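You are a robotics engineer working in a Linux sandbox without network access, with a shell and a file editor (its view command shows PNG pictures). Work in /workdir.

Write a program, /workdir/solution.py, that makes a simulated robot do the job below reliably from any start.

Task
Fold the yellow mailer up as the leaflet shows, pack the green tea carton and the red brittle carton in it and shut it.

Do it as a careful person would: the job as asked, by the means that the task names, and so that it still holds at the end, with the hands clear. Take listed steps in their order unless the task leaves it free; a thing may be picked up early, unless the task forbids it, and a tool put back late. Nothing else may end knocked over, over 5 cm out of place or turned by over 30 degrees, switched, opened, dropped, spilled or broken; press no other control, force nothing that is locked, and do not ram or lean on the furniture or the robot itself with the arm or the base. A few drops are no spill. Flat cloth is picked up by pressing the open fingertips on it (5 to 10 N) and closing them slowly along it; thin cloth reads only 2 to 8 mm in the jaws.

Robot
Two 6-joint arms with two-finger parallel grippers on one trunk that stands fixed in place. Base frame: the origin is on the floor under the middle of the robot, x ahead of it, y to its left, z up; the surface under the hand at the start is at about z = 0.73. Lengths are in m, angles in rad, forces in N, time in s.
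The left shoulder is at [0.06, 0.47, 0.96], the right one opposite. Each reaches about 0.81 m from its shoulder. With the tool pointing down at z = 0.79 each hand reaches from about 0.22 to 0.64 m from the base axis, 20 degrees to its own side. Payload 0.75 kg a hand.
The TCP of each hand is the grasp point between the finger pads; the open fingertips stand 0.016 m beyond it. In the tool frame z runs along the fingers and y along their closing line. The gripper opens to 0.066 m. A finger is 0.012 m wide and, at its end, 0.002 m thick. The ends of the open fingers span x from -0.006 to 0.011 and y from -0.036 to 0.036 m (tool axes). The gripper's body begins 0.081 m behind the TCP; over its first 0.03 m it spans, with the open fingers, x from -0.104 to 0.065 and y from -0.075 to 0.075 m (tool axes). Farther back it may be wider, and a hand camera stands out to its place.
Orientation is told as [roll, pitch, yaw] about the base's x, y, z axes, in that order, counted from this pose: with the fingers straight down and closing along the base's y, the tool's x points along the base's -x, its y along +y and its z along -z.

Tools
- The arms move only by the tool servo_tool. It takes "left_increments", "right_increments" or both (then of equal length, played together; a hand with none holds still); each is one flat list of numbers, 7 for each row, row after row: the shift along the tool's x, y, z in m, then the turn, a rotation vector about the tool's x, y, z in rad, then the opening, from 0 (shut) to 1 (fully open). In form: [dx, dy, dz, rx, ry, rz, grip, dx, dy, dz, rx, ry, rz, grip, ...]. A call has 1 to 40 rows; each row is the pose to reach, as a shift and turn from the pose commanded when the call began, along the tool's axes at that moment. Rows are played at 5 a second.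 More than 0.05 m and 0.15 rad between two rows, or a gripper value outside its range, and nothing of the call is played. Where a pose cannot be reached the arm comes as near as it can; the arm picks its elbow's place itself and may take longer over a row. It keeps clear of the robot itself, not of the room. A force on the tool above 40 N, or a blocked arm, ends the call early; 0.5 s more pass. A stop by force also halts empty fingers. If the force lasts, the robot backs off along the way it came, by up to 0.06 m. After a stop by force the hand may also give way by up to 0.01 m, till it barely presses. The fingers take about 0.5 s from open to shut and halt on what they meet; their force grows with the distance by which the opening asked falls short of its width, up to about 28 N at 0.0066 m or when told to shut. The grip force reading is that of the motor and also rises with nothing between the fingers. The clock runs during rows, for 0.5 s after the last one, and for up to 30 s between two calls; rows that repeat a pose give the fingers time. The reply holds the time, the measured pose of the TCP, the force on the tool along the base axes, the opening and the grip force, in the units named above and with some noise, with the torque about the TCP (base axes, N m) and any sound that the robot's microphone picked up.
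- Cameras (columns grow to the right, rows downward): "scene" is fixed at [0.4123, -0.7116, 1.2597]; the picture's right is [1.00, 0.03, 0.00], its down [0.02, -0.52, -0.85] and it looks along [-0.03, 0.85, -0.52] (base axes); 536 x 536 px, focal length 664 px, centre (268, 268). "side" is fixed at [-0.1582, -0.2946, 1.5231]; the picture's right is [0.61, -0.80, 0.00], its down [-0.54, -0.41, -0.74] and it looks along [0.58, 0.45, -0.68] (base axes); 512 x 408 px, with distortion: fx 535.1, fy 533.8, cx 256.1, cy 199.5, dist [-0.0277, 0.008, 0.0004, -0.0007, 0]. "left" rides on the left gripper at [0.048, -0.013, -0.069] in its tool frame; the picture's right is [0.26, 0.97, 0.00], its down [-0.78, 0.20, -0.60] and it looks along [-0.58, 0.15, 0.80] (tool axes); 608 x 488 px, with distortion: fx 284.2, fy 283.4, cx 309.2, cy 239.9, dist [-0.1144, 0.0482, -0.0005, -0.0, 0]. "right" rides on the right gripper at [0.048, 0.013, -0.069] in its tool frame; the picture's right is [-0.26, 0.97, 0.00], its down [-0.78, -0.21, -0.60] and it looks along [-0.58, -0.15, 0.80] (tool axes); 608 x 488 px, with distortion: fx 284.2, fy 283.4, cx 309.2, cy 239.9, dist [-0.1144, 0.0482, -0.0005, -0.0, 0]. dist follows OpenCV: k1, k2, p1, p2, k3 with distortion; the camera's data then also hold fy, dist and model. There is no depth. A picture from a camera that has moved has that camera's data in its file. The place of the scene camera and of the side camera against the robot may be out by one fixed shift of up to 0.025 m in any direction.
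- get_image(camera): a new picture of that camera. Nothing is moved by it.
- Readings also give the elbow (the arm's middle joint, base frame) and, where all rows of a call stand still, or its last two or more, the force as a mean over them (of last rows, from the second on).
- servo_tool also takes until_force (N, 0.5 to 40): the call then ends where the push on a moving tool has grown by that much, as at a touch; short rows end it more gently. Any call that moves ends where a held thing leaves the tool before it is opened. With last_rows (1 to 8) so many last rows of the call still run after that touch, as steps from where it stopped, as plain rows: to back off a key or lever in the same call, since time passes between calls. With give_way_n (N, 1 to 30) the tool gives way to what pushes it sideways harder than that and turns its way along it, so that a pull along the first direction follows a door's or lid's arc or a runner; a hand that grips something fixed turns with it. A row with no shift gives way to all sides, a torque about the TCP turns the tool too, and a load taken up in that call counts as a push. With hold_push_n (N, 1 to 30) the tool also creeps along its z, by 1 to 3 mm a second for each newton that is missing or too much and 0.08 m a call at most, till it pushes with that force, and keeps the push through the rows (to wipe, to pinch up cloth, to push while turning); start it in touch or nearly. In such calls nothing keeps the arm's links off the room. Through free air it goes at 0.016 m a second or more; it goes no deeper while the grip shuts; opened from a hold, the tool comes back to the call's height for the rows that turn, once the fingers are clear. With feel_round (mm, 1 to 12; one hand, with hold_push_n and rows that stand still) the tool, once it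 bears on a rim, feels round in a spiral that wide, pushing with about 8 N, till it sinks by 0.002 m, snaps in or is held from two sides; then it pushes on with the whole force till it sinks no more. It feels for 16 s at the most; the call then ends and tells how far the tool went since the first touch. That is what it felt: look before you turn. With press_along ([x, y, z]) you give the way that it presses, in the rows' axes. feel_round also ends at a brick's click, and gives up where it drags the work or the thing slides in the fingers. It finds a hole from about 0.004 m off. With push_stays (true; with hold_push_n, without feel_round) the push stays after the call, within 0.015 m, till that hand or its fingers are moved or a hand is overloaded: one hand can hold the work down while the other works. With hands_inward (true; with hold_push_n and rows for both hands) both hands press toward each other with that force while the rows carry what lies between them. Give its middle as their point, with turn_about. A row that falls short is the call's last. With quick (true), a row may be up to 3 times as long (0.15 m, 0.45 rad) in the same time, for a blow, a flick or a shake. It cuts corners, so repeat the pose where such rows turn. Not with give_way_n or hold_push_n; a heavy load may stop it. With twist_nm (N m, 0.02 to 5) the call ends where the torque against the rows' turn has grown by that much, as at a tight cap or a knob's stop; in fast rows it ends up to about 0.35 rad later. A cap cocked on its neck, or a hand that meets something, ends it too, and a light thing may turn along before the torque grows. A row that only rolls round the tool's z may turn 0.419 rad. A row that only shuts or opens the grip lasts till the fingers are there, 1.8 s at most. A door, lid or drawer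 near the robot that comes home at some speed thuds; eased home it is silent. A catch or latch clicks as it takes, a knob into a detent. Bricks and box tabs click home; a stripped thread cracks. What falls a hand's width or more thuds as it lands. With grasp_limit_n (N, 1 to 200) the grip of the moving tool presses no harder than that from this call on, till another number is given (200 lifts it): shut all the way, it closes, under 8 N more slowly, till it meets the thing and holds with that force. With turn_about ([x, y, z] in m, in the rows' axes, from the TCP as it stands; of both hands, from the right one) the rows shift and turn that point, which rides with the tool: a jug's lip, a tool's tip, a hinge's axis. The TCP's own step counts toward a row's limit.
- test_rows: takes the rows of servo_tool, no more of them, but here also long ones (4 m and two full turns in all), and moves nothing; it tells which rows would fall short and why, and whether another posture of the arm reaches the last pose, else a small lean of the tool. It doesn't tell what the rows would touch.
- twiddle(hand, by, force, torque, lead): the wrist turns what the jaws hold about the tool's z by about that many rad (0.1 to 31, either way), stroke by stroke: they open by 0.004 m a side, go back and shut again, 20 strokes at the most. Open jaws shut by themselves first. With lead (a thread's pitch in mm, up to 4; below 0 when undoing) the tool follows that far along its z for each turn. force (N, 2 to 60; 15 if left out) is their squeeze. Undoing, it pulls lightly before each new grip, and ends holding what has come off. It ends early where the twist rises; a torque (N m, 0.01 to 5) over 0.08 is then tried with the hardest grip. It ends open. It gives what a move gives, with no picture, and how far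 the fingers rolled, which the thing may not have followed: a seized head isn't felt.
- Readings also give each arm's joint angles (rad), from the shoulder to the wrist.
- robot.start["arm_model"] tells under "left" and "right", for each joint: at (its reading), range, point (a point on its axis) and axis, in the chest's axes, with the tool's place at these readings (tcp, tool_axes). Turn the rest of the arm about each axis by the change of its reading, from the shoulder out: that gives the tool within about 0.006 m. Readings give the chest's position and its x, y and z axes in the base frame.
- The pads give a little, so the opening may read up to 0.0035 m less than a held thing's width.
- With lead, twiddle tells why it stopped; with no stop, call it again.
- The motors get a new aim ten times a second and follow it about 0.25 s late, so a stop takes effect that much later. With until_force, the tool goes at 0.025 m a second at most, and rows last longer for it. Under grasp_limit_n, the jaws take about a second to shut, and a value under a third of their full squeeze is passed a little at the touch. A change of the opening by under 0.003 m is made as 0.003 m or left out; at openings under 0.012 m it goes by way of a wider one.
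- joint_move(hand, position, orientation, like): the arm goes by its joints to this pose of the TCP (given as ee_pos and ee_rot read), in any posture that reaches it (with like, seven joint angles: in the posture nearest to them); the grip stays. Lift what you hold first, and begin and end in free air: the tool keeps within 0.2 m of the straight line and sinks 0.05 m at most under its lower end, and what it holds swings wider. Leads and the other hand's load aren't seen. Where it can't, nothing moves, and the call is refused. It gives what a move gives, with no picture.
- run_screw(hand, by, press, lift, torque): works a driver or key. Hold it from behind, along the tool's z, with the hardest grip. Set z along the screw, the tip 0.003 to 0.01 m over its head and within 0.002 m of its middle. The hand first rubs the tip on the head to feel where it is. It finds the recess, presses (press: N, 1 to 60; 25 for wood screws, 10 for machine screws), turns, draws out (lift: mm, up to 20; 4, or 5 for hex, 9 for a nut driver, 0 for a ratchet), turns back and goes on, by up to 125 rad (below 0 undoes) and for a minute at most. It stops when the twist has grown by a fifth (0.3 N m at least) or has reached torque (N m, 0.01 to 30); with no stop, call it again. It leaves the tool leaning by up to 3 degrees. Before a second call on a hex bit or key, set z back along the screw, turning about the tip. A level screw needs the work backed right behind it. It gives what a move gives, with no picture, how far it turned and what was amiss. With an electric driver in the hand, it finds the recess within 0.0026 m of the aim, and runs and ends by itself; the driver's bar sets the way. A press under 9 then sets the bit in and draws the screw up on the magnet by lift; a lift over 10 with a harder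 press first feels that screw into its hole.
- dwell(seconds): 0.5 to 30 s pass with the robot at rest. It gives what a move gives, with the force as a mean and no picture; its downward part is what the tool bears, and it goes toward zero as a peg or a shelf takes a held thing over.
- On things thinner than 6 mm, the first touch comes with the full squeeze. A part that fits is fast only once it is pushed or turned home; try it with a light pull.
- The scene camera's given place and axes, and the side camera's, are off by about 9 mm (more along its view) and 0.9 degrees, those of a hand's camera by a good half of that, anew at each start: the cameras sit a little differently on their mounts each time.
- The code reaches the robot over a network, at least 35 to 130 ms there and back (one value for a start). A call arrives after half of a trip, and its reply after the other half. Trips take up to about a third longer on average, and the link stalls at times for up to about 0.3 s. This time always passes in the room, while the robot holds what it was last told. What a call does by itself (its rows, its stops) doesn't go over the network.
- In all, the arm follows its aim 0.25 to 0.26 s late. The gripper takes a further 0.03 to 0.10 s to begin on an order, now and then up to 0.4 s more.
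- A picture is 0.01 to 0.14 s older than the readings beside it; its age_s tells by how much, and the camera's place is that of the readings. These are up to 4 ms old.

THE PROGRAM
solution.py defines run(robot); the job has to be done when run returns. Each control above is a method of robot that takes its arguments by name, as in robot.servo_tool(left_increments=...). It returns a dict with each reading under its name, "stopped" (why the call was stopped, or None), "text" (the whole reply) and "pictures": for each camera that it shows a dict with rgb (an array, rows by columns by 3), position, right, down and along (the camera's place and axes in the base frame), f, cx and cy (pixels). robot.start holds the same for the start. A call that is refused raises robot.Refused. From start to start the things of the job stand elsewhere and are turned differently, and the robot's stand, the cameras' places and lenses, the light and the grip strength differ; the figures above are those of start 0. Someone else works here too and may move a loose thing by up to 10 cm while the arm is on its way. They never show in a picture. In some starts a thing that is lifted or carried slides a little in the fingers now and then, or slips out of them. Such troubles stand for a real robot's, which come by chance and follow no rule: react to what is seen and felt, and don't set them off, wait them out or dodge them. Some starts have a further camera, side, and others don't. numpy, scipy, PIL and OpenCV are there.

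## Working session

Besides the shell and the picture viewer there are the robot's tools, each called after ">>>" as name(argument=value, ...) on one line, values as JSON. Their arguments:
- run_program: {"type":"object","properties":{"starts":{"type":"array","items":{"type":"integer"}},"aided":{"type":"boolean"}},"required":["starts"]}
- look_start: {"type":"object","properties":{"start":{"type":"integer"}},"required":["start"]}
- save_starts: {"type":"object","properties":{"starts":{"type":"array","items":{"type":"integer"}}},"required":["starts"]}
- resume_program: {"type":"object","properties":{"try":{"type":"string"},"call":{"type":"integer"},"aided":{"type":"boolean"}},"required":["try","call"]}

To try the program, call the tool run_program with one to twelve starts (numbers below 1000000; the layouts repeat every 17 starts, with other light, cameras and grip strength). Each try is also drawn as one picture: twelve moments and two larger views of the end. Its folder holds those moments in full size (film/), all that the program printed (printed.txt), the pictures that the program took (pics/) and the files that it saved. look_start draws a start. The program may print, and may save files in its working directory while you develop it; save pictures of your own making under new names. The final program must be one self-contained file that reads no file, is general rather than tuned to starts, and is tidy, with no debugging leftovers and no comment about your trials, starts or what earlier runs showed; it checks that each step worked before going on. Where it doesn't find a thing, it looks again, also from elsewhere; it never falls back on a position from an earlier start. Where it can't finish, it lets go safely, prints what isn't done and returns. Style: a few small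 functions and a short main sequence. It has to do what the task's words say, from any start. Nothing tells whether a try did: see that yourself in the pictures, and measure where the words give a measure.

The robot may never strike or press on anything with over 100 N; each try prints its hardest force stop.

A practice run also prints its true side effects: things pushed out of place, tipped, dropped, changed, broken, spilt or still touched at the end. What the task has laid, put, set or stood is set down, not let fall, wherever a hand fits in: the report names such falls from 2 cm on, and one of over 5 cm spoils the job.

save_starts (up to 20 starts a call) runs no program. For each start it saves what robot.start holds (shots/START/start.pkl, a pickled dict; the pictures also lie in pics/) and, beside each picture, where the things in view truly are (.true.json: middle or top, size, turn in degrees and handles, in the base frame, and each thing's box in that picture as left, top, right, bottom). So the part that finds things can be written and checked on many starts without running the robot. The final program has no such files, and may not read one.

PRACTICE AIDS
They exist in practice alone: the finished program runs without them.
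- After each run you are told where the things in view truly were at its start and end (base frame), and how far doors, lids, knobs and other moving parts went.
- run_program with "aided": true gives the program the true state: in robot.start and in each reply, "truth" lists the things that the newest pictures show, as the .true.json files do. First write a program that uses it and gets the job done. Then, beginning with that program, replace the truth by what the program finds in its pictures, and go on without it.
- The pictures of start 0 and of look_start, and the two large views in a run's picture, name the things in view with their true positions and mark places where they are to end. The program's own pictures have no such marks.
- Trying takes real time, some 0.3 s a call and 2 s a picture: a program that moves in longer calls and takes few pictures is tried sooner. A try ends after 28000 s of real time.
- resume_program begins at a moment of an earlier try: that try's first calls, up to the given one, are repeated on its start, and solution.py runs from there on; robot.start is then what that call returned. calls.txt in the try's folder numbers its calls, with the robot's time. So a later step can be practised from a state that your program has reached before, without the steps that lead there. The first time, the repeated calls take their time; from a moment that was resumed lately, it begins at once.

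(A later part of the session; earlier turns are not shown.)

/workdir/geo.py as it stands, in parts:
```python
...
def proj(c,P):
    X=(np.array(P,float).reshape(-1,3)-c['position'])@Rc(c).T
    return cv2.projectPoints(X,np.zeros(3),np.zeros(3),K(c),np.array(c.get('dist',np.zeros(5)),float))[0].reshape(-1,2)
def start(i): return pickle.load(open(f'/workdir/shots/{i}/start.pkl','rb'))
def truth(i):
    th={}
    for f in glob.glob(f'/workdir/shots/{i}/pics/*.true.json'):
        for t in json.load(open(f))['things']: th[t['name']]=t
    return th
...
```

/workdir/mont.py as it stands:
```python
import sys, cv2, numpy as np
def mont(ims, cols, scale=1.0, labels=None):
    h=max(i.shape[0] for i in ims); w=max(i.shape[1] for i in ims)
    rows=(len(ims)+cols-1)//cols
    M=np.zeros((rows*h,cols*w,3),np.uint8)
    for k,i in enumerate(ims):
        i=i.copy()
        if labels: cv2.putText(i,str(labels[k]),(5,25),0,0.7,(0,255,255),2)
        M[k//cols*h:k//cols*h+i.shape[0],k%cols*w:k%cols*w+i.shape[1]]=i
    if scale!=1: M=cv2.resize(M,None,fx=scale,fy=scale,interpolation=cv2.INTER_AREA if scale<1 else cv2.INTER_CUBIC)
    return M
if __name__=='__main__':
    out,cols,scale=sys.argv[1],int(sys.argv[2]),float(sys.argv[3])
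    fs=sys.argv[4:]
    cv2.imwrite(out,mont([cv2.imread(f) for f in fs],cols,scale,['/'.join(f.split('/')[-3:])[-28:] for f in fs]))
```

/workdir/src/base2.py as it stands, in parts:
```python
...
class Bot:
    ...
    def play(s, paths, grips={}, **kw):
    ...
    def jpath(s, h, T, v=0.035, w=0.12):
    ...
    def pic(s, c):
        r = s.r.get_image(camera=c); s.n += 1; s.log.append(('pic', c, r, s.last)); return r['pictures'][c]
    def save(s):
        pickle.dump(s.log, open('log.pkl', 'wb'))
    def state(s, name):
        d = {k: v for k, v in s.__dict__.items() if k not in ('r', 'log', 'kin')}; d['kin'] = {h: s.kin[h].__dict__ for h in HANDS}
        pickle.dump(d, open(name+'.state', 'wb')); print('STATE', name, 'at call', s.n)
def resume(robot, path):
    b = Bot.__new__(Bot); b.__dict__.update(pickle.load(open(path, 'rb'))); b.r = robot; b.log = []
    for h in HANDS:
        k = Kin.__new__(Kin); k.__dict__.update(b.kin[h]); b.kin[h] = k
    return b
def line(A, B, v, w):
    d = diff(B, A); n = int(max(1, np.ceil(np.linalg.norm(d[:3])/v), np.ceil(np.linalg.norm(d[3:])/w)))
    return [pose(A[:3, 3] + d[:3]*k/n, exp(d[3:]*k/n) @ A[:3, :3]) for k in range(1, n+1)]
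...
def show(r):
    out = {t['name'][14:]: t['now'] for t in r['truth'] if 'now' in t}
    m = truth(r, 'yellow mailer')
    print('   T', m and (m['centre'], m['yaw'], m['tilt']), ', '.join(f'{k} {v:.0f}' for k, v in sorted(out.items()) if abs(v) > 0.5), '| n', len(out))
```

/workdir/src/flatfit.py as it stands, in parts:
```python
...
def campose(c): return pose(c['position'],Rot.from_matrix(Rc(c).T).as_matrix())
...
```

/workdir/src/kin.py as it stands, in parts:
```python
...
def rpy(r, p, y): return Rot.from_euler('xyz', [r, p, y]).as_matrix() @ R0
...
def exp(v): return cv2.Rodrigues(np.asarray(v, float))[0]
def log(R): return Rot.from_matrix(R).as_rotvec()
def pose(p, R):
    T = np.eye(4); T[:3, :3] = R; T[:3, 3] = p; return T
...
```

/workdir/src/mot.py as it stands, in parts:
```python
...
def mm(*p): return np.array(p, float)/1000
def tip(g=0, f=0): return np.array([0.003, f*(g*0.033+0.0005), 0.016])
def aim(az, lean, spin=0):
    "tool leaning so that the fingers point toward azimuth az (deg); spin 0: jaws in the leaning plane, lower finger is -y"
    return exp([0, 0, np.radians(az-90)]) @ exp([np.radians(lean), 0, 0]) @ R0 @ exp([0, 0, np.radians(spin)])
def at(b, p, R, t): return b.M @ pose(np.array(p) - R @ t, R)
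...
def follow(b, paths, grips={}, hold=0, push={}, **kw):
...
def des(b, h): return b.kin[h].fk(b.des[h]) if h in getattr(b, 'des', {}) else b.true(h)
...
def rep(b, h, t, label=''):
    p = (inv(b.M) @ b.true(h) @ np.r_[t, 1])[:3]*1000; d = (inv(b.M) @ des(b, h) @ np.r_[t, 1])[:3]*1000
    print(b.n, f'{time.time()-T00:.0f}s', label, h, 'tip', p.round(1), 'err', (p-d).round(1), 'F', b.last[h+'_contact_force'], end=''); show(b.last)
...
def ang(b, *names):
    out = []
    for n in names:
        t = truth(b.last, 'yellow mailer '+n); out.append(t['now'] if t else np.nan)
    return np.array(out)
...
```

```bash
cd /workdir && cat > src/e11.py <<'EOF'
def run(robot):
    b = resume(robot, '/workdir/runs/013_start9/ear3.state'); g0 = 1; t1 = tip(g0, -1)
    names = ('right back ear', 'back wall')
    def P(a, r, lean, t): a = np.radians(a); return at(b, mm(85, -89-r*np.cos(a), 1+r*np.sin(a)), aim(90, lean), t)
    def go(Ts, t, g=None, lab='', F=None):
        path = []; T0 = des(b, 'right')
        for T in Ts: path += line(T0, T, 0.012, 0.1); T0 = T
        follow(b, {'right': path}, {} if g is None else {'right': g}, push={} if F is None else {'right': np.array(F, float)}); rep(b, 'right', t, lab); print('      ', ang(b, *names))
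    go([at(b, mm(85, -150, 20), aim(90, 40), t1), at(b, mm(85, -148, 0), aim(90, 40), t1)], t1, 1, F=(0, 0, -2))
    go([at(b, mm(85, -135, 0), aim(90, 40), t1)], t1, F=(0, 0, -2))
    go([P(20, 42, 40, t1), P(45, 42, 40, t1)], t1)
    go([P(10, 45, 40, t1), P(10, 60, 40, t1)], t1, lab='free')
    t0 = tip()
    go([P(10, 75, 30, t1), P(30, 80, 30, t0)], t0, g=0)
    for top in (70, 95, 120, 145):
        go([P(12, 62, 30, t0), P(15, 42, 30, t0)] + [P(a, 42, 30 if a < 100 else 30, t0) for a in range(30, top, 15)] + [P(top, 42, 30, t0)], t0, lab=top)
        go([P(top-20, 42, 30, t0), P(top-45, 42, 30, t0), P(max(top-70, 12), 45, 30, t0), P(max(top-70, 12), 62, 30, t0)], t0, lab='free')
    b.r.dwell(seconds=5); b.n += 1
    b.pic('right'); show(b.log[-1][2]); b.state('ear4')
    b.save()
EOF
./mk src/e11.py
```

```text
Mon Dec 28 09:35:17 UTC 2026
```

>>> resume_program(try="013_start9", call=37, aided=true)

```text
start 9: the program ran to its end; ended at 75 s after 15 calls; force stops 0; side effects: gift box is still touched; picture: runs/014_start9/film.png
truly, at the start (base frame, m): yellow mailer middle [0.336, 0.109, 0.731], turned -79.0 degrees; green tea carton middle [0.443, 0.508, 0.739], turned 117.0 degrees; yellow mailer inside top [0.34, 0.11, 0.733], turned -79.0 degrees; red brittle carton middle [0.402, -0.184, 0.738], turned 43.0 degrees; yellow mailer right front ear middle [0.272, -0.02, 0.731], turned to -0.0 degrees (shut 90.0, open 0.0); yellow mailer right outer wall middle [0.361, -0.014, 0.731], turned to -0.0 degrees (shut 90.0, open 0.0); yellow mailer front wall middle [0.249, 0.093, 0.731], turned to 0.0 degrees (shut 90.0, open 0.0); yellow mailer right wall top middle [0.367, -0.049, 0.731], turned to 0.0 degrees (shut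 90.0, open 0.0); yellow mailer right inner wall middle [0.374, -0.084, 0.731], turned to 0.0 degrees (shut 90.0, open 0.0); yellow mailer right back ear middle [0.444, 0.013, 0.731], turned to 0.0 degrees (shut 90.0, open 0.0); yellow mailer back wall middle [0.424, 0.127, 0.731], turned to -0.0 degrees (shut 90.0, open 0.0); yellow mailer left front ear middle [0.228, 0.206, 0.731], turned to -0.0 degrees (shut 90.0, open 0.0); yellow mailer left inner wall middle [0.299, 0.303, 0.731], turned to 0.0 degrees (shut 90.0, open 0.0); yellow mailer left outer wall middle [0.312, 0.233, 0.731], turned to -0.0 degrees (shut 90.0, open 0.0); yellow mailer left wall top middle [0.305, 0.268, 0.731], turned to 0.0 degrees (shut 90.0, open 0.0); yellow mailer right lid wing middle [0.53, 0.039, 0.731], turned to 0.0 degrees (shut 90.0, open 0.0)
truly, at the end (base frame, m): yellow mailer middle [0.323, 0.139, 0.731], turned -74.0 degrees; green tea carton middle [0.443, 0.508, 0.739], turned 117.0 degrees; yellow mailer inside top [0.327, 0.14, 0.733], turned -74.0 degrees; red brittle carton middle [0.403, -0.184, 0.738], turned 42.0 degrees; yellow mailer right back ear middle [0.438, 0.055, 0.744], turned to 29.3 degrees (shut 90.0, open 0.0); yellow mailer back wall middle [0.409, 0.163, 0.732], turned to 0.0 degrees (shut 90.0, open 0.0); yellow mailer left outer wall middle [0.289, 0.26, 0.732], turned to 0.0 degrees (shut 90.0, open 0.0); yellow mailer right wall top middle [0.368, -0.017, 0.732], turned to -0.0 degrees (shut 90.0, open 0.0); yellow mailer right outer wall middle [0.358, 0.017, 0.732], turned to 0.0 degrees (shut 90.0, open 0.0); yellow mailer front wall middle [0.238, 0.114, 0.732], turned to 0.0 degrees (shut 90.0, open 0.0); yellow mailer right inner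 wall middle [0.377, -0.051, 0.732], turned to -0.0 degrees (shut 90.0, open 0.0); yellow mailer left back ear middle [0.376, 0.273, 0.732], turned to 0.7 degrees (shut 90.0, open 0.0); yellow mailer right lid wing middle [0.522, 0.085, 0.732], turned to 0.0 degrees (shut 90.0, open 0.0); yellow mailer left front ear middle [0.208, 0.225, 0.732], turned to 0.9 degrees (shut 90.0, open 0.0); yellow mailer left wall top middle [0.279, 0.294, 0.732], turned to -0.0 degrees (shut 90.0, open 0.0); yellow mailer left inner wall middle [0.27, 0.328, 0.732], turned to 0.0 degrees (shut 90.0, open 0.0)
truly, parts that move: yellow mailer right front ear turns from 90 (shut) to 0 (open) degrees: -0 at the start, -0 to -0 on the way, -0 at the end; yellow mailer right outer wall turns from 90 (shut) to 0 (open) degrees: -0 at the start, -0 to 0.1 on the way, 0 at the end; yellow mailer front wall turns from 90 (shut) to 0 (open) degrees: 0 at the start, 0 to 0 on the way, 0 at the end; yellow mailer right wall top turns from 90 (shut) to 0 (open) degrees: 0 at the start, 0 to 0 on the way, -0 at the end; yellow mailer right inner wall turns from 90 (shut) to 0 (open) degrees: 0 at the start, 0 to 0 on the way, -0 at the end; yellow mailer right back ear turns from 90 (shut) to 0 (open) degrees: 0 at the start, 0 to 65.3 on the way, 29.3 at the end; yellow mailer back wall turns from 90 (shut) to 0 (open) degrees: -0 at the start, -0 to 2.9 on the way, 0 at the end; yellow mailer left front ear turns from 90 (shut) to 0 (open) degrees: -0 at the start, -0 to 1 on the way, 0.9 at the end
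.  -3.6 -4.8] F [-1.5, -1.5, -4.9]   T ([0.338, 0.109, 0.731], -78.0, 0) right back ear 43 | n 12
       [42.7 -0. ]
41 88s free right tip [  83.3 -146.1    8.3] err [-1.7  2.  -3.1] F [11.1, 9.5, -6.0]   T ([0.338, 0.109, 0.731], -78.0, 0) right back ear 19 | n 12
       [18.7 -0. ]
42 98s  right tip [  65.6 -135.7   35.3] err [-19.4  22.6  -5.7] F [7.6, 16.5, -9.1]   T ([0.332, 0.103, 0.733], -83.0, 1) back wall 3, left back ear 1, left front ear 1, left outer wall 1, right back ear 41 | n 12
       [40.9  2.9]
43 114s 70 right tip [  90.  -109.2   45. ] err [ 5.  -5.8  4.6] F [-10.8, -16.6, 6.3]   T ([0.341, 0.108, 0.731], -77.0, 0) left back ear 1, left front ear 1, right back ear 65 | n 12
       [65.3 -0. ]
STOPPED 44 stopped in row 7 (right hand): the held thing left the tool; the commanded pose is now the measured one
TEXT 44 ['stopped in row 7 (right hand): the held thing left the tool; the commanded pose is now the measured one']
44 130s free right tip [  85.4 -150.2   10.8] err [ 0.4 -0.6 -3.1] F [2.3, 1.9, 0.5]   T ([0.339, 0.106, 0.731], -78.0, 0) left back ear 1, left front ear 1, right back ear 23 | n 12
       [22.6 -0. ]
45 146s 95 right tip [ 83.2 -87.3  32.9] err [-1.8 -2.  -9.9] F [-12.4, -12.7, 3.2]   T ([0.327, 0.133, 0.732], -74.0, 0) left back ear 1, left front ear 1, right back ear 56 | n 12
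       [56.5  0. ]
46 154s free right tip [  82.5 -145.1   15.1] err [ -2.5   0.  -12.1] F [11.1, 9.2, -5.0]   T ([0.323, 0.139, 0.732], -74.0, 0) left back ear 1, left front ear 1, right back ear 31 | n 12
       [31.  0.]
47 164s 120 right tip [ 81.6 -66.6  28.5] err [-3.4  1.4 -8.9] F [-13.1, -13.0, 2.7]   T ([0.323, 0.139, 0.731], -74.0, 0) left back ear 1, left front ear 1, right back ear 31 | n 12
       [31.  0.]
48 176s free right tip [  80.9 -127.8   35.5] err [ -4.1   1.1 -13. ] F [9.7, 10.1, -4.3]   T ([0.323, 0.139, 0.731], -74.0, 0) left back ear 1, left front ear 1, right back ear 29 | n 12
       [29.3  0. ]
49 200s 145 right tip [ 83.8 -54.   16.5] err [-1.2  0.6 -8.6] F [-12.9, -13.5, 2.4]   T ([0.323, 0.139, 0.731], -74.0, 0) left back ear 1, left front ear 1, right back ear 29 | n 12
       [29.3  0. ]
50 212s free right tip [  82.1 -105.1   47.6] err [ -2.9  -0.1 -13.3] F [11.3, 12.2, -4.5]   T ([0.323, 0.139, 0.731], -74.0, 0) left back ear 1, left front ear 1, right back ear 29 | n 12
       [29.3  0. ]
   T ([0.323, 0.139, 0.731], -74.0, 0) left back ear 1, left front ear 1, right back ear 29 | n 12
STATE ear4 at call 52
```

```bash
cd /workdir && head -8 runs/014_start9/printed.txt
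```

```text
38 63s  right tip [  87.4 -146.2    3.4] err [2.4 1.8 3.4] F [2.4, 1.0, 2.4]   T ([0.338, 0.109, 0.731], -78.0, 0) right back ear 3 | n 12
       [ 2.8 -0. ]
39 69s  right tip [  87.3 -141.     0.2] err [ 2.3 -6.   0.2] F [-9.5, -12.5, 7.2]   T ([0.338, 0.109, 0.731], -78.0, 0) right back ear 4 | n 12
       [ 3.7 -0. ]
40 80s  right tip [  85.  -122.3   25.9] err [-0.  -3.6 -4.8] F [-1.5, -1.5, -4.9]   T ([0.338, 0.109, 0.731], -78.0, 0) right back ear 43 | n 12
       [42.7 -0. ]
41 88s free right tip [  83.3 -146.1    8.3] err [-1.7  2.  -3.1] F [11.1, 9.5, -6.0]   T ([0.338, 0.109, 0.731], -78.0, 0) right back ear 19 | n 12
       [18.7 -0. ]
```

View /workdir/runs/014_start9/film.png

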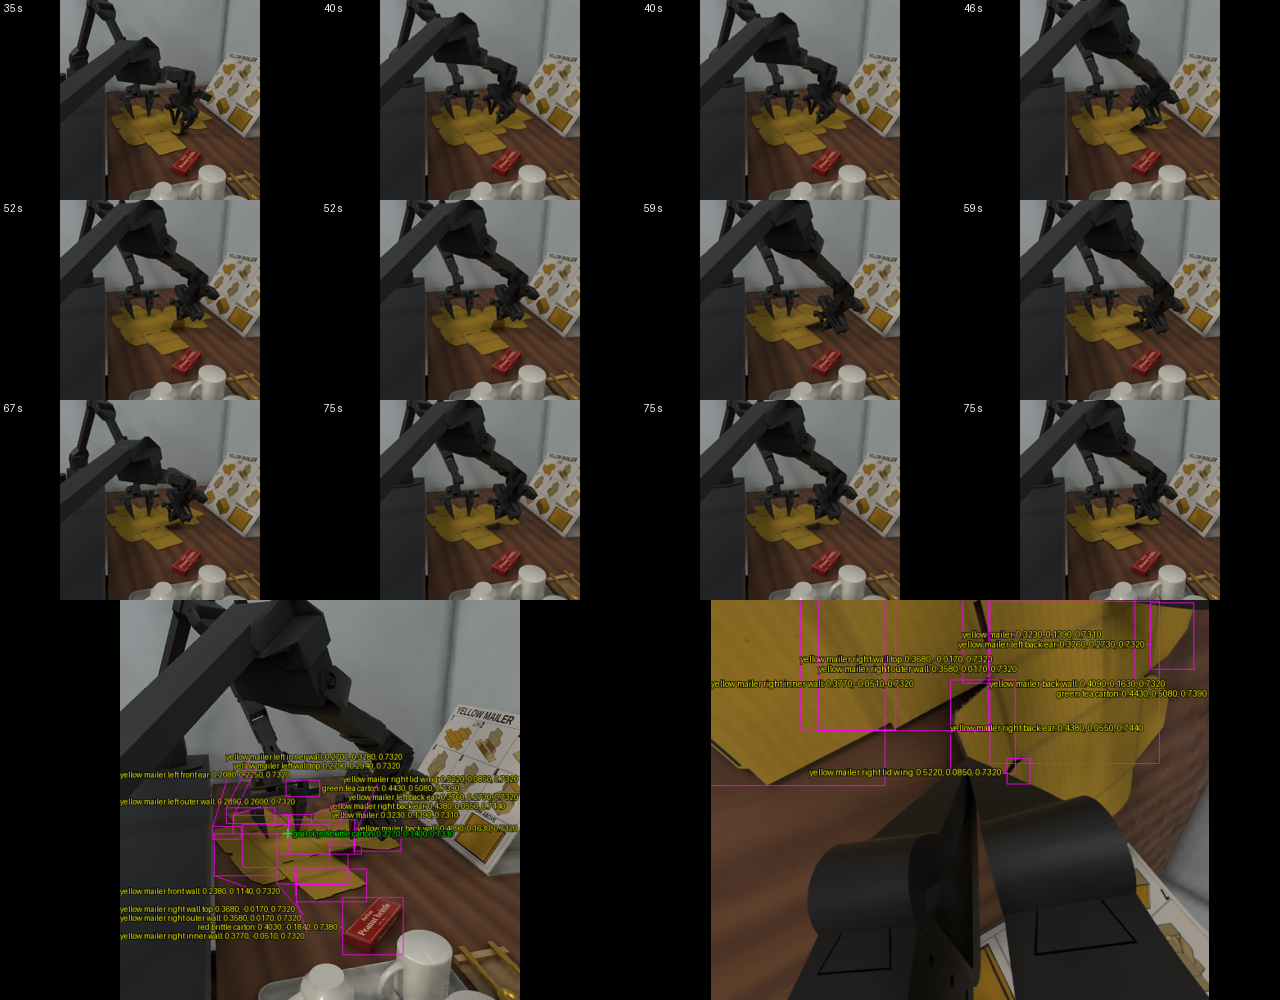

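```bash
cd /workdir
cat > src/e12.py <<'EOF'
def run(robot):
    b = Bot(robot)
    c = robot.start['pictures']['scene']; C = campose(c)
    p = np.array(c['position']) + 0.42*np.array(c['along'])
    print(p, c['along'])
    P = b.jpath('right', pose([0.33, -0.15, 1.05], rpy(0, 0, 0))); b.play({'right': P})
    for a, g in ((-1.57, 1), (-1.57, 0), (-0.78, 0), (0, 0), (0.78, 0), (1.57, 0), (1.57, 1)):
        R = exp(C[:3, 0]*-0.4) @ rpy(0, 0, a)
        try: P = b.jpath('right', pose(p + R[:, 2]*0.06, R))
        except AssertionError as e: print(a, e); continue
        b.play({'right': P + P[-1:]*3}, {'right': g}); b.pic('scene')
    b.save()
EOF
./mk src/e12.py
```

```text
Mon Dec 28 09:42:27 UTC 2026
```

>>> run_program(starts=[0], aided=true)

```text
start 0: the program ran to its end; ended at 21 s after 15 calls; force stops 0; side effects: none; picture: runs/015_start0/film.png
truly, at the start (base frame, m): yellow mailer middle [0.307, 0.149, 0.731], turned -114.0 degrees; green tea carton middle [0.305, 0.492, 0.739], turned 93.0 degrees; yellow mailer inside top [0.311, 0.147, 0.733], turned -114.0 degrees; red brittle carton middle [0.423, -0.198, 0.738], turned 137.0 degrees; yellow mailer right outer wall middle [0.256, 0.033, 0.731], turned to -0.0 degrees (shut 90.0, open 0.0); yellow mailer right wall top middle [0.242, 0.001, 0.731], turned to 0.0 degrees (shut 90.0, open 0.0); yellow mailer right back ear middle [0.341, 0.008, 0.731], turned to 0.0 degrees (shut 90.0, open 0.0); yellow mailer right inner wall middle [0.227, -0.032, 0.731], turned to 0.0 degrees (shut 90.0, open 0.0); yellow mailer right front ear middle [0.18, 0.079, 0.731], turned to -0.0 degrees (shut 90.0, open 0.0); yellow mailer back wall middle [0.388, 0.113, 0.731],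 turned to -0.0 degrees (shut 90.0, open 0.0); yellow mailer right lid wing middle [0.426, -0.02, 0.731], turned to 0.0 degrees (shut 90.0, open 0.0); yellow mailer front wall middle [0.226, 0.185, 0.731], turned to 0.0 degrees (shut 90.0, open 0.0); yellow mailer lid middle [0.468, 0.078, 0.731], turned to -0.0 degrees (shut 90.0, open 0.0); yellow mailer left inner wall middle [0.386, 0.329, 0.731], turned to 0.0 degrees (shut 90.0, open 0.0); yellow mailer left front ear middle [0.273, 0.289, 0.731], turned to -0.0 degrees (shut 90.0, open 0.0); yellow mailer left wall top middle [0.372, 0.297, 0.731], turned to 0.0 degrees (shut 90.0, open 0.0)
truly, at the end (base frame, m): yellow mailer middle [0.307, 0.149, 0.731], turned -114.0 degrees; green tea carton middle [0.305, 0.492, 0.739], turned 93.0 degrees; yellow mailer inside top [0.311, 0.147, 0.733], turned -114.0 degrees; red brittle carton middle [0.423, -0.198, 0.738], turned 137.0 degrees; banded mug middle [0.389, -0.416, 0.77], turned 177.0 degrees; banded mug middle [0.389, -0.325, 0.77], turned -174.0 degrees; banded cup middle [0.282, -0.417, 0.762], turned 177.0 degrees; banded cup middle [0.282, -0.324, 0.762], turned -174.0 degrees; small mesh pot middle [0.515, -0.435, 0.774], turned 180.0 degrees; cup tray middle [0.34, -0.37, 0.738], turned -90.0 degrees; brass spoon middle [0.49, -0.32, 0.744], turned -90.0 degrees; brass spoon middle [0.532, -0.32, 0.744], turned -90.0 degrees; spoon rest middle [0.511, -0.321, 0.735], turned -90.0 degrees; yellow mailer left inner wall middle [0.386, 0.329, 0.731], turned to 0.0 degrees (shut 90.0, open 0.0); yellow mailer left front ear middle [0.273, 0.289, 0.731], turned to -0.0 degrees (shut 90.0, open 0.0); yellow mailer left wall top middle [0.372, 0.297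, 0.731], turned to 0.0 degrees (shut 90.0, open 0.0)
truly, parts that move: yellow mailer right outer wall turns from 90 (shut) to 0 (open) degrees: -0 at the start, -0 to -0 on the way, -0 at the end; yellow mailer right wall top turns from 90 (shut) to 0 (open) degrees: 0 at the start, 0 to 0 on the way, 0 at the end; yellow mailer right back ear turns from 90 (shut) to 0 (open) degrees: 0 at the start, 0 to 0 on the way, 0 at the end; yellow mailer right inner wall turns from 90 (shut) to 0 (open) degrees: 0 at the start, 0 to 0 on the way, 0 at the end; yellow mailer right front ear turns from 90 (shut) to 0 (open) degrees: -0 at the start, -0 to -0 on the way, -0 at the end; yellow mailer back wall turns from 90 (shut) to 0 (open) degrees: -0 at the start, -0 to -0 on the way, -0 at the end; yellow mailer right lid wing turns from 90 (shut) to 0 (open) degrees: 0 at the start, 0 to 0 on the way, 0 at the end; yellow mailer front wall turns from 90 (shut) to 0 (open) degrees: 0 at the start, 0 to 0 on the way, 0 at the end
[ 0.4011 -0.3531  1.0411] [-0.0266  0.8535 -0.5204]
```

```bash
cd /workdir && cat > an7.py <<'EOF'
import sys; sys.path.insert(0,'src')
from kin import *
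from geo import *
from mont import mont
L=pickle.load(open('runs/015_start0/log.pkl','rb')); ims=[]
for e in L:
    if e[0]!='pic': continue
    c=e[2]['pictures']['scene']; r=e[3]; T=pose(r['right_ee_pos'],rpy(*r['right_ee_rot']))
    # rectified view on the plane through the tool axis facing the camera
    v=T[:3,:3].T@(np.array(c['position'])-T[:3,3]); a=np.array([-v[1],v[0],0]); a/=np.linalg.norm(a)
    s=3; U,Z=np.meshgrid(np.arange(-120*s,120*s)/s/1000,np.arange(-200*s,40*s)/s/1000)
    P=U.reshape(-1,1)*a+Z.reshape(-1,1)*[0,0,1]; uv=proj(c,P@T[:3,:3].T+T[:3,3]).astype('f').reshape(*U.shape,2)
    im=cv2.remap(c['rgb'],uv[...,0],uv[...,1],cv2.INTER_CUBIC); im=(255*(im/255.)**0.5).astype('u1')[...,::-1].copy()
    for u in range(-120,120,20):
        for z in range(-200,40,20): cv2.circle(im,((u+120)*s,(z+200)*s),2,(0,255,255) if u and z else (0,0,255),-1)
    print(a.round(2),v.round(2),r['right_width']); ims.append(im)
cv2.imwrite('v/a.png',mont([ims[i] for i in (0,1,3,6)],2,1))
EOF
python3 an7.py
```

```text
[-0.01 -1.    0.  ] [-0.42  0.   -0.13] 0.066
[-0.01 -1.    0.  ] [-0.42  0.   -0.13] 0.0
[ 0.69 -0.72  0.  ] [-0.3  -0.29 -0.13] 0.0
[ 1.   -0.03  0.  ] [-0.01 -0.42 -0.13] 0.0
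[0.73 0.68 0.  ] [ 0.28 -0.3  -0.13] 0.0
[0.03 1.   0.  ] [ 0.42 -0.01 -0.13] 0.0
[0.03 1.   0.  ] [ 0.41 -0.01 -0.13] 0.0655
```

View /workdir/v/a.png

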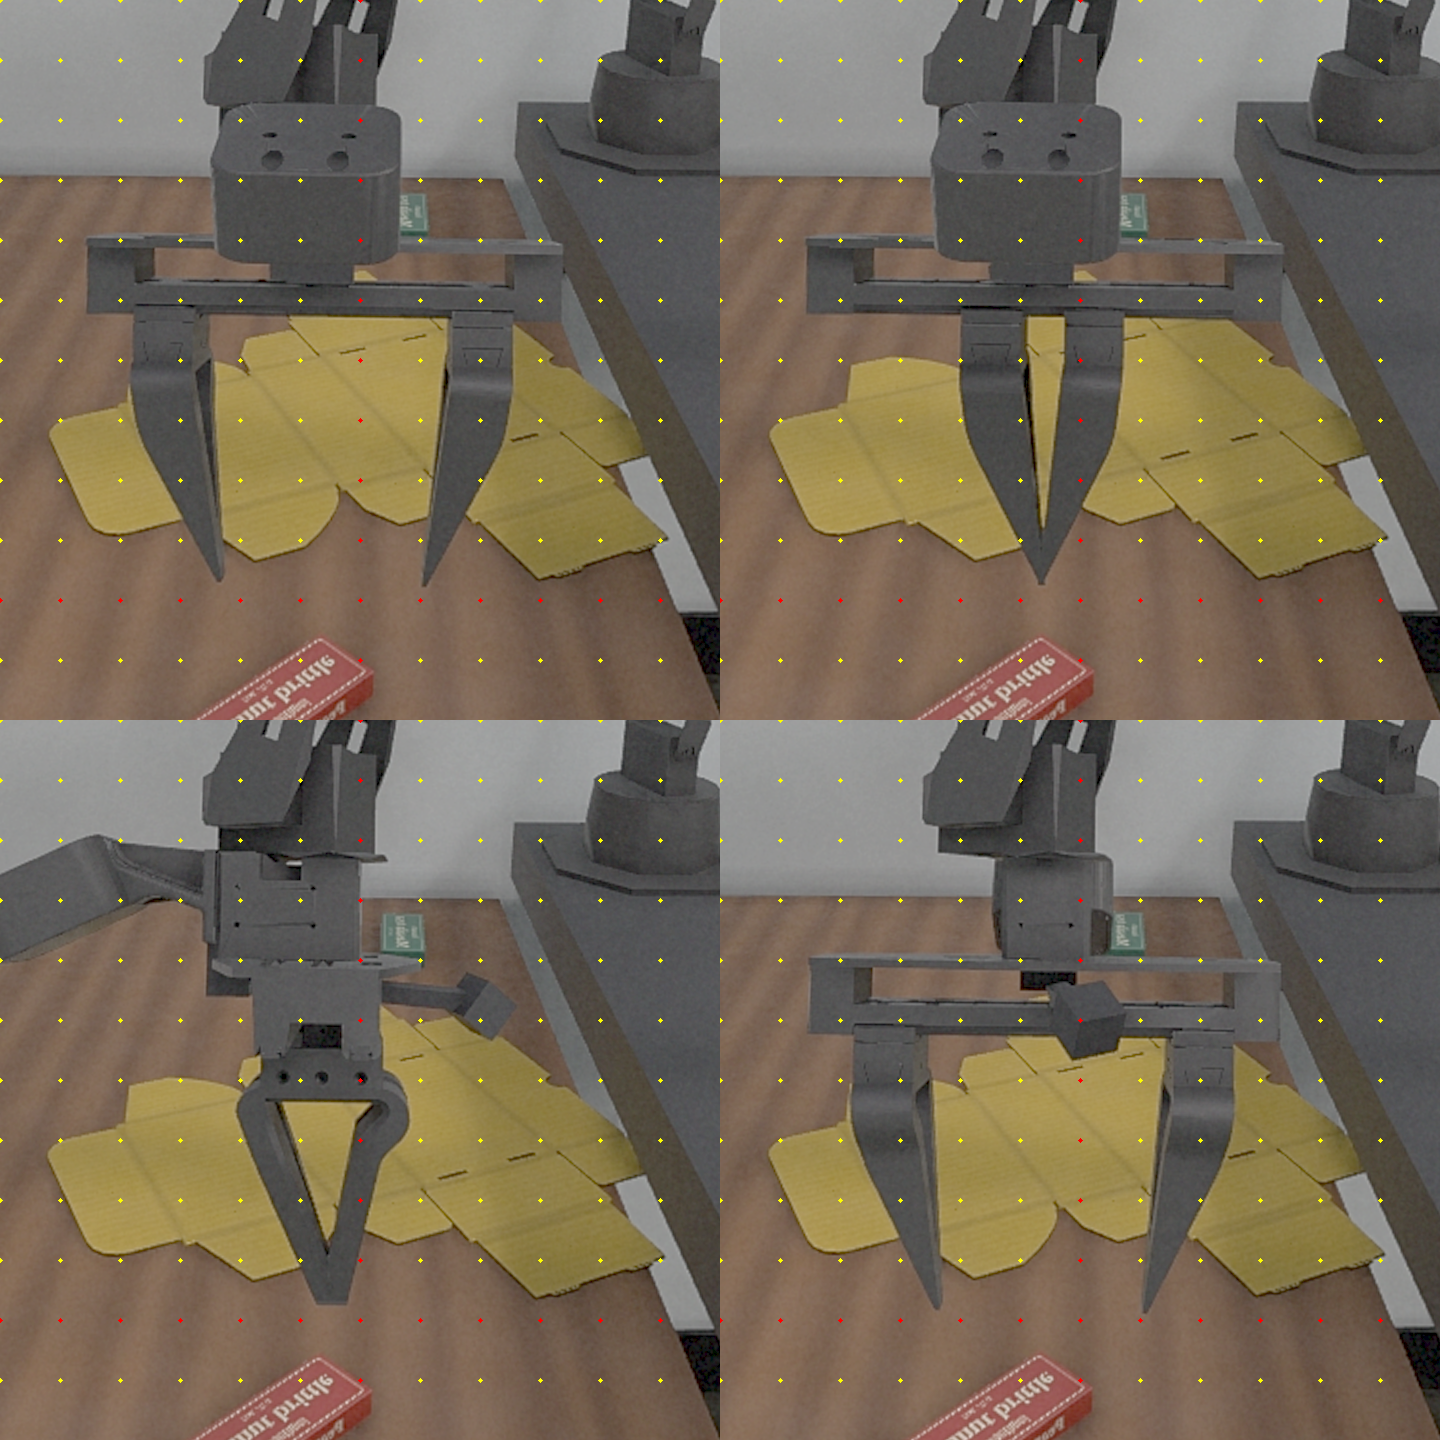

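```bash
cd /workdir
python3 -c "
import mujoco; print(mujoco.__version__)"; for g in osmesa egl; do MUJOCO_GL=$g timeout 30 python3 -c "
import mujoco
m=mujoco.MjModel.from_xml_string('<mujoco><worldbody><light pos=\"0 0 1\"/><geom size=\"0.1\"/></worldbody></mujoco>'); d=mujoco.MjData(m); mujoco.mj_forward(m,d)
r=mujoco.Renderer(m,200,200); r.update_scene(d); print('$g', r.render().mean())" 2>&1 | tail -1; done
python3 - <<'EOF'
import pickle,numpy as np
s=pickle.load(open('/workdir/shots/9/start.pkl','rb'))
for h in ('left','right'):
    m=s['arm_model'][h]
    for k in m: print(h,k,m[k])
print(s.keys())
EOF
pip list 2>/dev/null | head -60
```

```text
3.10.0
AttributeError: 'NoneType' object has no attribute 'glGetError'
AttributeError: 'NoneType' object has no attribute 'eglQueryString'
left at [0.50981, -0.13718, 0.0, 1.81916, 0.0014, 1.48056, 0.50841]
left range [[-3.05433, 3.05433], [-1.81514, 1.22173], [0.0, 0.0], [0.03491, 3.10669], [-3.05433, 3.05433], [-1.8326, 2.19911], [-3.05433, 3.05433]]
left point [[0.06, 0.47, -0.048], [0.06, 0.47, 0.0], [0.06, 0.47, 0.0], [0.0757, 0.4612, 0.3053], [0.2492, 0.3642, 0.2831], [0.3359, 0.3158, 0.2721], [0.3339, 0.3167, 0.1673]]
left axis [[0.0, 0.0, -1.0], [0.488, 0.8729, 0.0], [0.0, 0.0, 0.0], [0.488, 0.8729, 0.0], [-0.8675, 0.4849, 0.1109], [0.4878, 0.8729, -0.0014], [0.0189, -0.0089, 0.9998]]
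left slides [False, False, False, False, False, False, False]
left tcp [0.3322, 0.3175, 0.0724]
left tool_axes [[-0.9998, 0.0002, 0.0181], [0.0004, 1.0, 0.0089], [-0.0181, 0.0089, -0.9998]]
right at [1.12242, 0.64822, 0.0, 1.02852, -0.00052, 1.4872, 1.11666]
right range [[-3.05433, 3.05433], [-1.81514, 1.22173], [0.0, 0.0], [0.03491, 3.10669], [-3.05433, 3.05433], [-1.8326, 2.19911], [-3.05433, 3.05433]]
right point [[0.06, -0.47, -0.0481], [0.06, -0.47, 0.0], [0.06, -0.47, 0.0], [0.1591, -0.264, 0.2032], [0.2453, -0.0848, 0.182], [0.2884, 0.0048, 0.1715], [0.2874, 0.0027, 0.0667]]
right axis [[0.0, 0.0, 1.0], [-0.9012, 0.4334, 0.0], [0.0, 0.0, 0.0], [-0.9012, 0.4334, 0.0], [0.431, 0.8961, -0.1058], [-0.9012, 0.4334, -0.0005], [-0.0093, -0.0204, -0.9997]]
right slides [False, False, False, False, False, False, False]
right tcp [0.2866, 0.0008, -0.0282]
right tool_axes [[-1.0, -0.0049, 0.0086], [-0.0051, 0.9998, -0.0204], [-0.0085, -0.0204, -0.9998]]
dict_keys(['stopped', 'text', 't', 'left_ee_pos', 'left_ee_rot', 'left_contact_force', 'left_moment', 'left_width', 'left_finger_force', 'left_joint angles', 'left_elbow', 'right_ee_pos', 'right_ee_rot', 'right_contact_force', 'right_moment', 'right_width', 'right_finger_force', 'right_joint angles', 'right_elbow', 'chest position', 'chest axes', 'pictures', 'arm_model'])
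```

```bash
cd /workdir && cat > an8.py <<'EOF'
from geo import *
from mont import mont
ims=[]
for i in range(17):
    s=start(i); th=truth(i); out=[]
    X,Y=np.meshgrid(np.arange(0.05,0.85,0.002),np.arange(0.62,-0.42,-0.002)); P=np.c_[X.ravel(),Y.ravel(),np.full(X.size,0.73)]
    im=np.zeros((*X.shape,3),'u1')
    for n in ('side','scene'):
        c=s['pictures'][n]; uv=proj(c,P).astype('f').reshape(*X.shape,2); a=cv2.remap(c['rgb'],uv[...,0],uv[...,1],cv2.INTER_LINEAR)
        a=(255*(a/255.)**0.7).astype('u1'); sat=lambda a:a.max(2).astype(int)-a.min(2)+(a.max(2)>0)*10
        m=sat(a)>sat(im)*0.7; im[m]=a[m]
    im=im[...,::-1].copy()
    for x in np.arange(0.1,0.85,0.1):
        for y in np.arange(-0.4,0.62,0.1): cv2.circle(im,(int((x-.05)*500),int((0.62-y)*500)),2,(255,255,0) if abs(y)<.01 or abs(x-.3)<.01 else (255,255,255),-1)
    ims.append(im); m=th['yellow mailer']
    print(i,m['centre'][:2],(m['yaw']+90),'red',th['red brittle carton']['centre'][:2],th['red brittle carton']['yaw'],'green',th['green tea carton']['centre'][:2],th['green tea carton']['yaw'],'scene',np.round(s['pictures']['scene']['position'],2))
cv2.imwrite('v/a.png',mont(ims,6,0.8,list(range(17))))
EOF
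python3 an8.py
```

```text
0 [0.307, 0.149] -24.0 red [0.423, -0.198] 137.0 green [0.305, 0.492] 93.0 scene [ 0.41 -0.71  1.26]
1 [0.33, 0.088] 9.0 red [0.558, -0.118] 147.0 green [0.539, 0.328] 161.0 scene [ 0.25 -0.69  1.09]
2 [0.352, 0.161] 19.0 red [0.522, -0.138] 7.0 green [0.317, 0.508] -63.0 scene [ 0.32 -0.59  1.18]
3 [0.303, 0.122] 2.0 red [0.407, -0.177] 84.0 green [0.513, 0.45] 78.0 scene [ 0.57 -0.65  1.16]
4 [0.328, 0.17] 7.0 red [0.463, -0.147] -22.0 green [0.412, 0.495] 140.0 scene [ 0.14 -0.6   1.11]
5 [0.274, 0.15] -32.0 red [0.3, -0.122] 178.0 green [0.24, 0.523] 169.0 scene [ 0.44 -0.66  1.12]
6 [0.368, 0.155] 32.0 red [0.352, -0.15] 157.0 green [0.313, 0.524] 59.0 scene [ 0.61 -0.66  1.12]
7 [0.402, 0.142] 15.0 red [0.383, -0.189] -31.0 green [0.455, 0.463] 60.0 scene [ 0.18 -0.6   1.23]
8 [0.325, 0.131] -28.0 red [0.325, -0.198] 170.0 green [0.439, 0.429] 14.0 scene [ 0.1  -0.63  1.12]
9 [0.336, 0.109] 11.0 red [0.402, -0.184] 43.0 green [0.443, 0.508] 117.0 scene [ 0.19 -0.65  1.09]
10 [0.296, 0.143] 25.0 red [0.532, -0.111] 18.0 green [0.415, 0.477] -19.0 scene [ 0.62 -0.94  1.26]
11 [0.36, 0.16] 3.0 red [0.463, -0.096] 91.0 green [0.399, 0.466] -153.0 scene [ 0.16 -0.58  1.02]
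12 [0.421, 0.152] 33.0 red [0.379, -0.187] 64.0 green [0.372, 0.458] -3.0 scene [ 0.15 -0.73  1.05]
13 [0.381, 0.134] 10.0 red [0.319, -0.181] -143.0 green [0.434, 0.422] 180.0 scene [ 0.17 -0.68  1.17]
14 [0.247, 0.186] 6.0 red [0.436, -0.113] 25.0 green [0.479, 0.446] 92.0 scene [ 0.63 -0.51  1.23]
15 [0.307, 0.099] 17.0 red [0.55, -0.12] 117.0 green [0.341, 0.451] 115.0 scene [ 0.07 -0.94  1.27]
16 [0.319, 0.116] -14.0 red [0.37, -0.18] -123.0 green [0.356, 0.514] 146.0 scene [ 0.38 -0.71  1.17]
```

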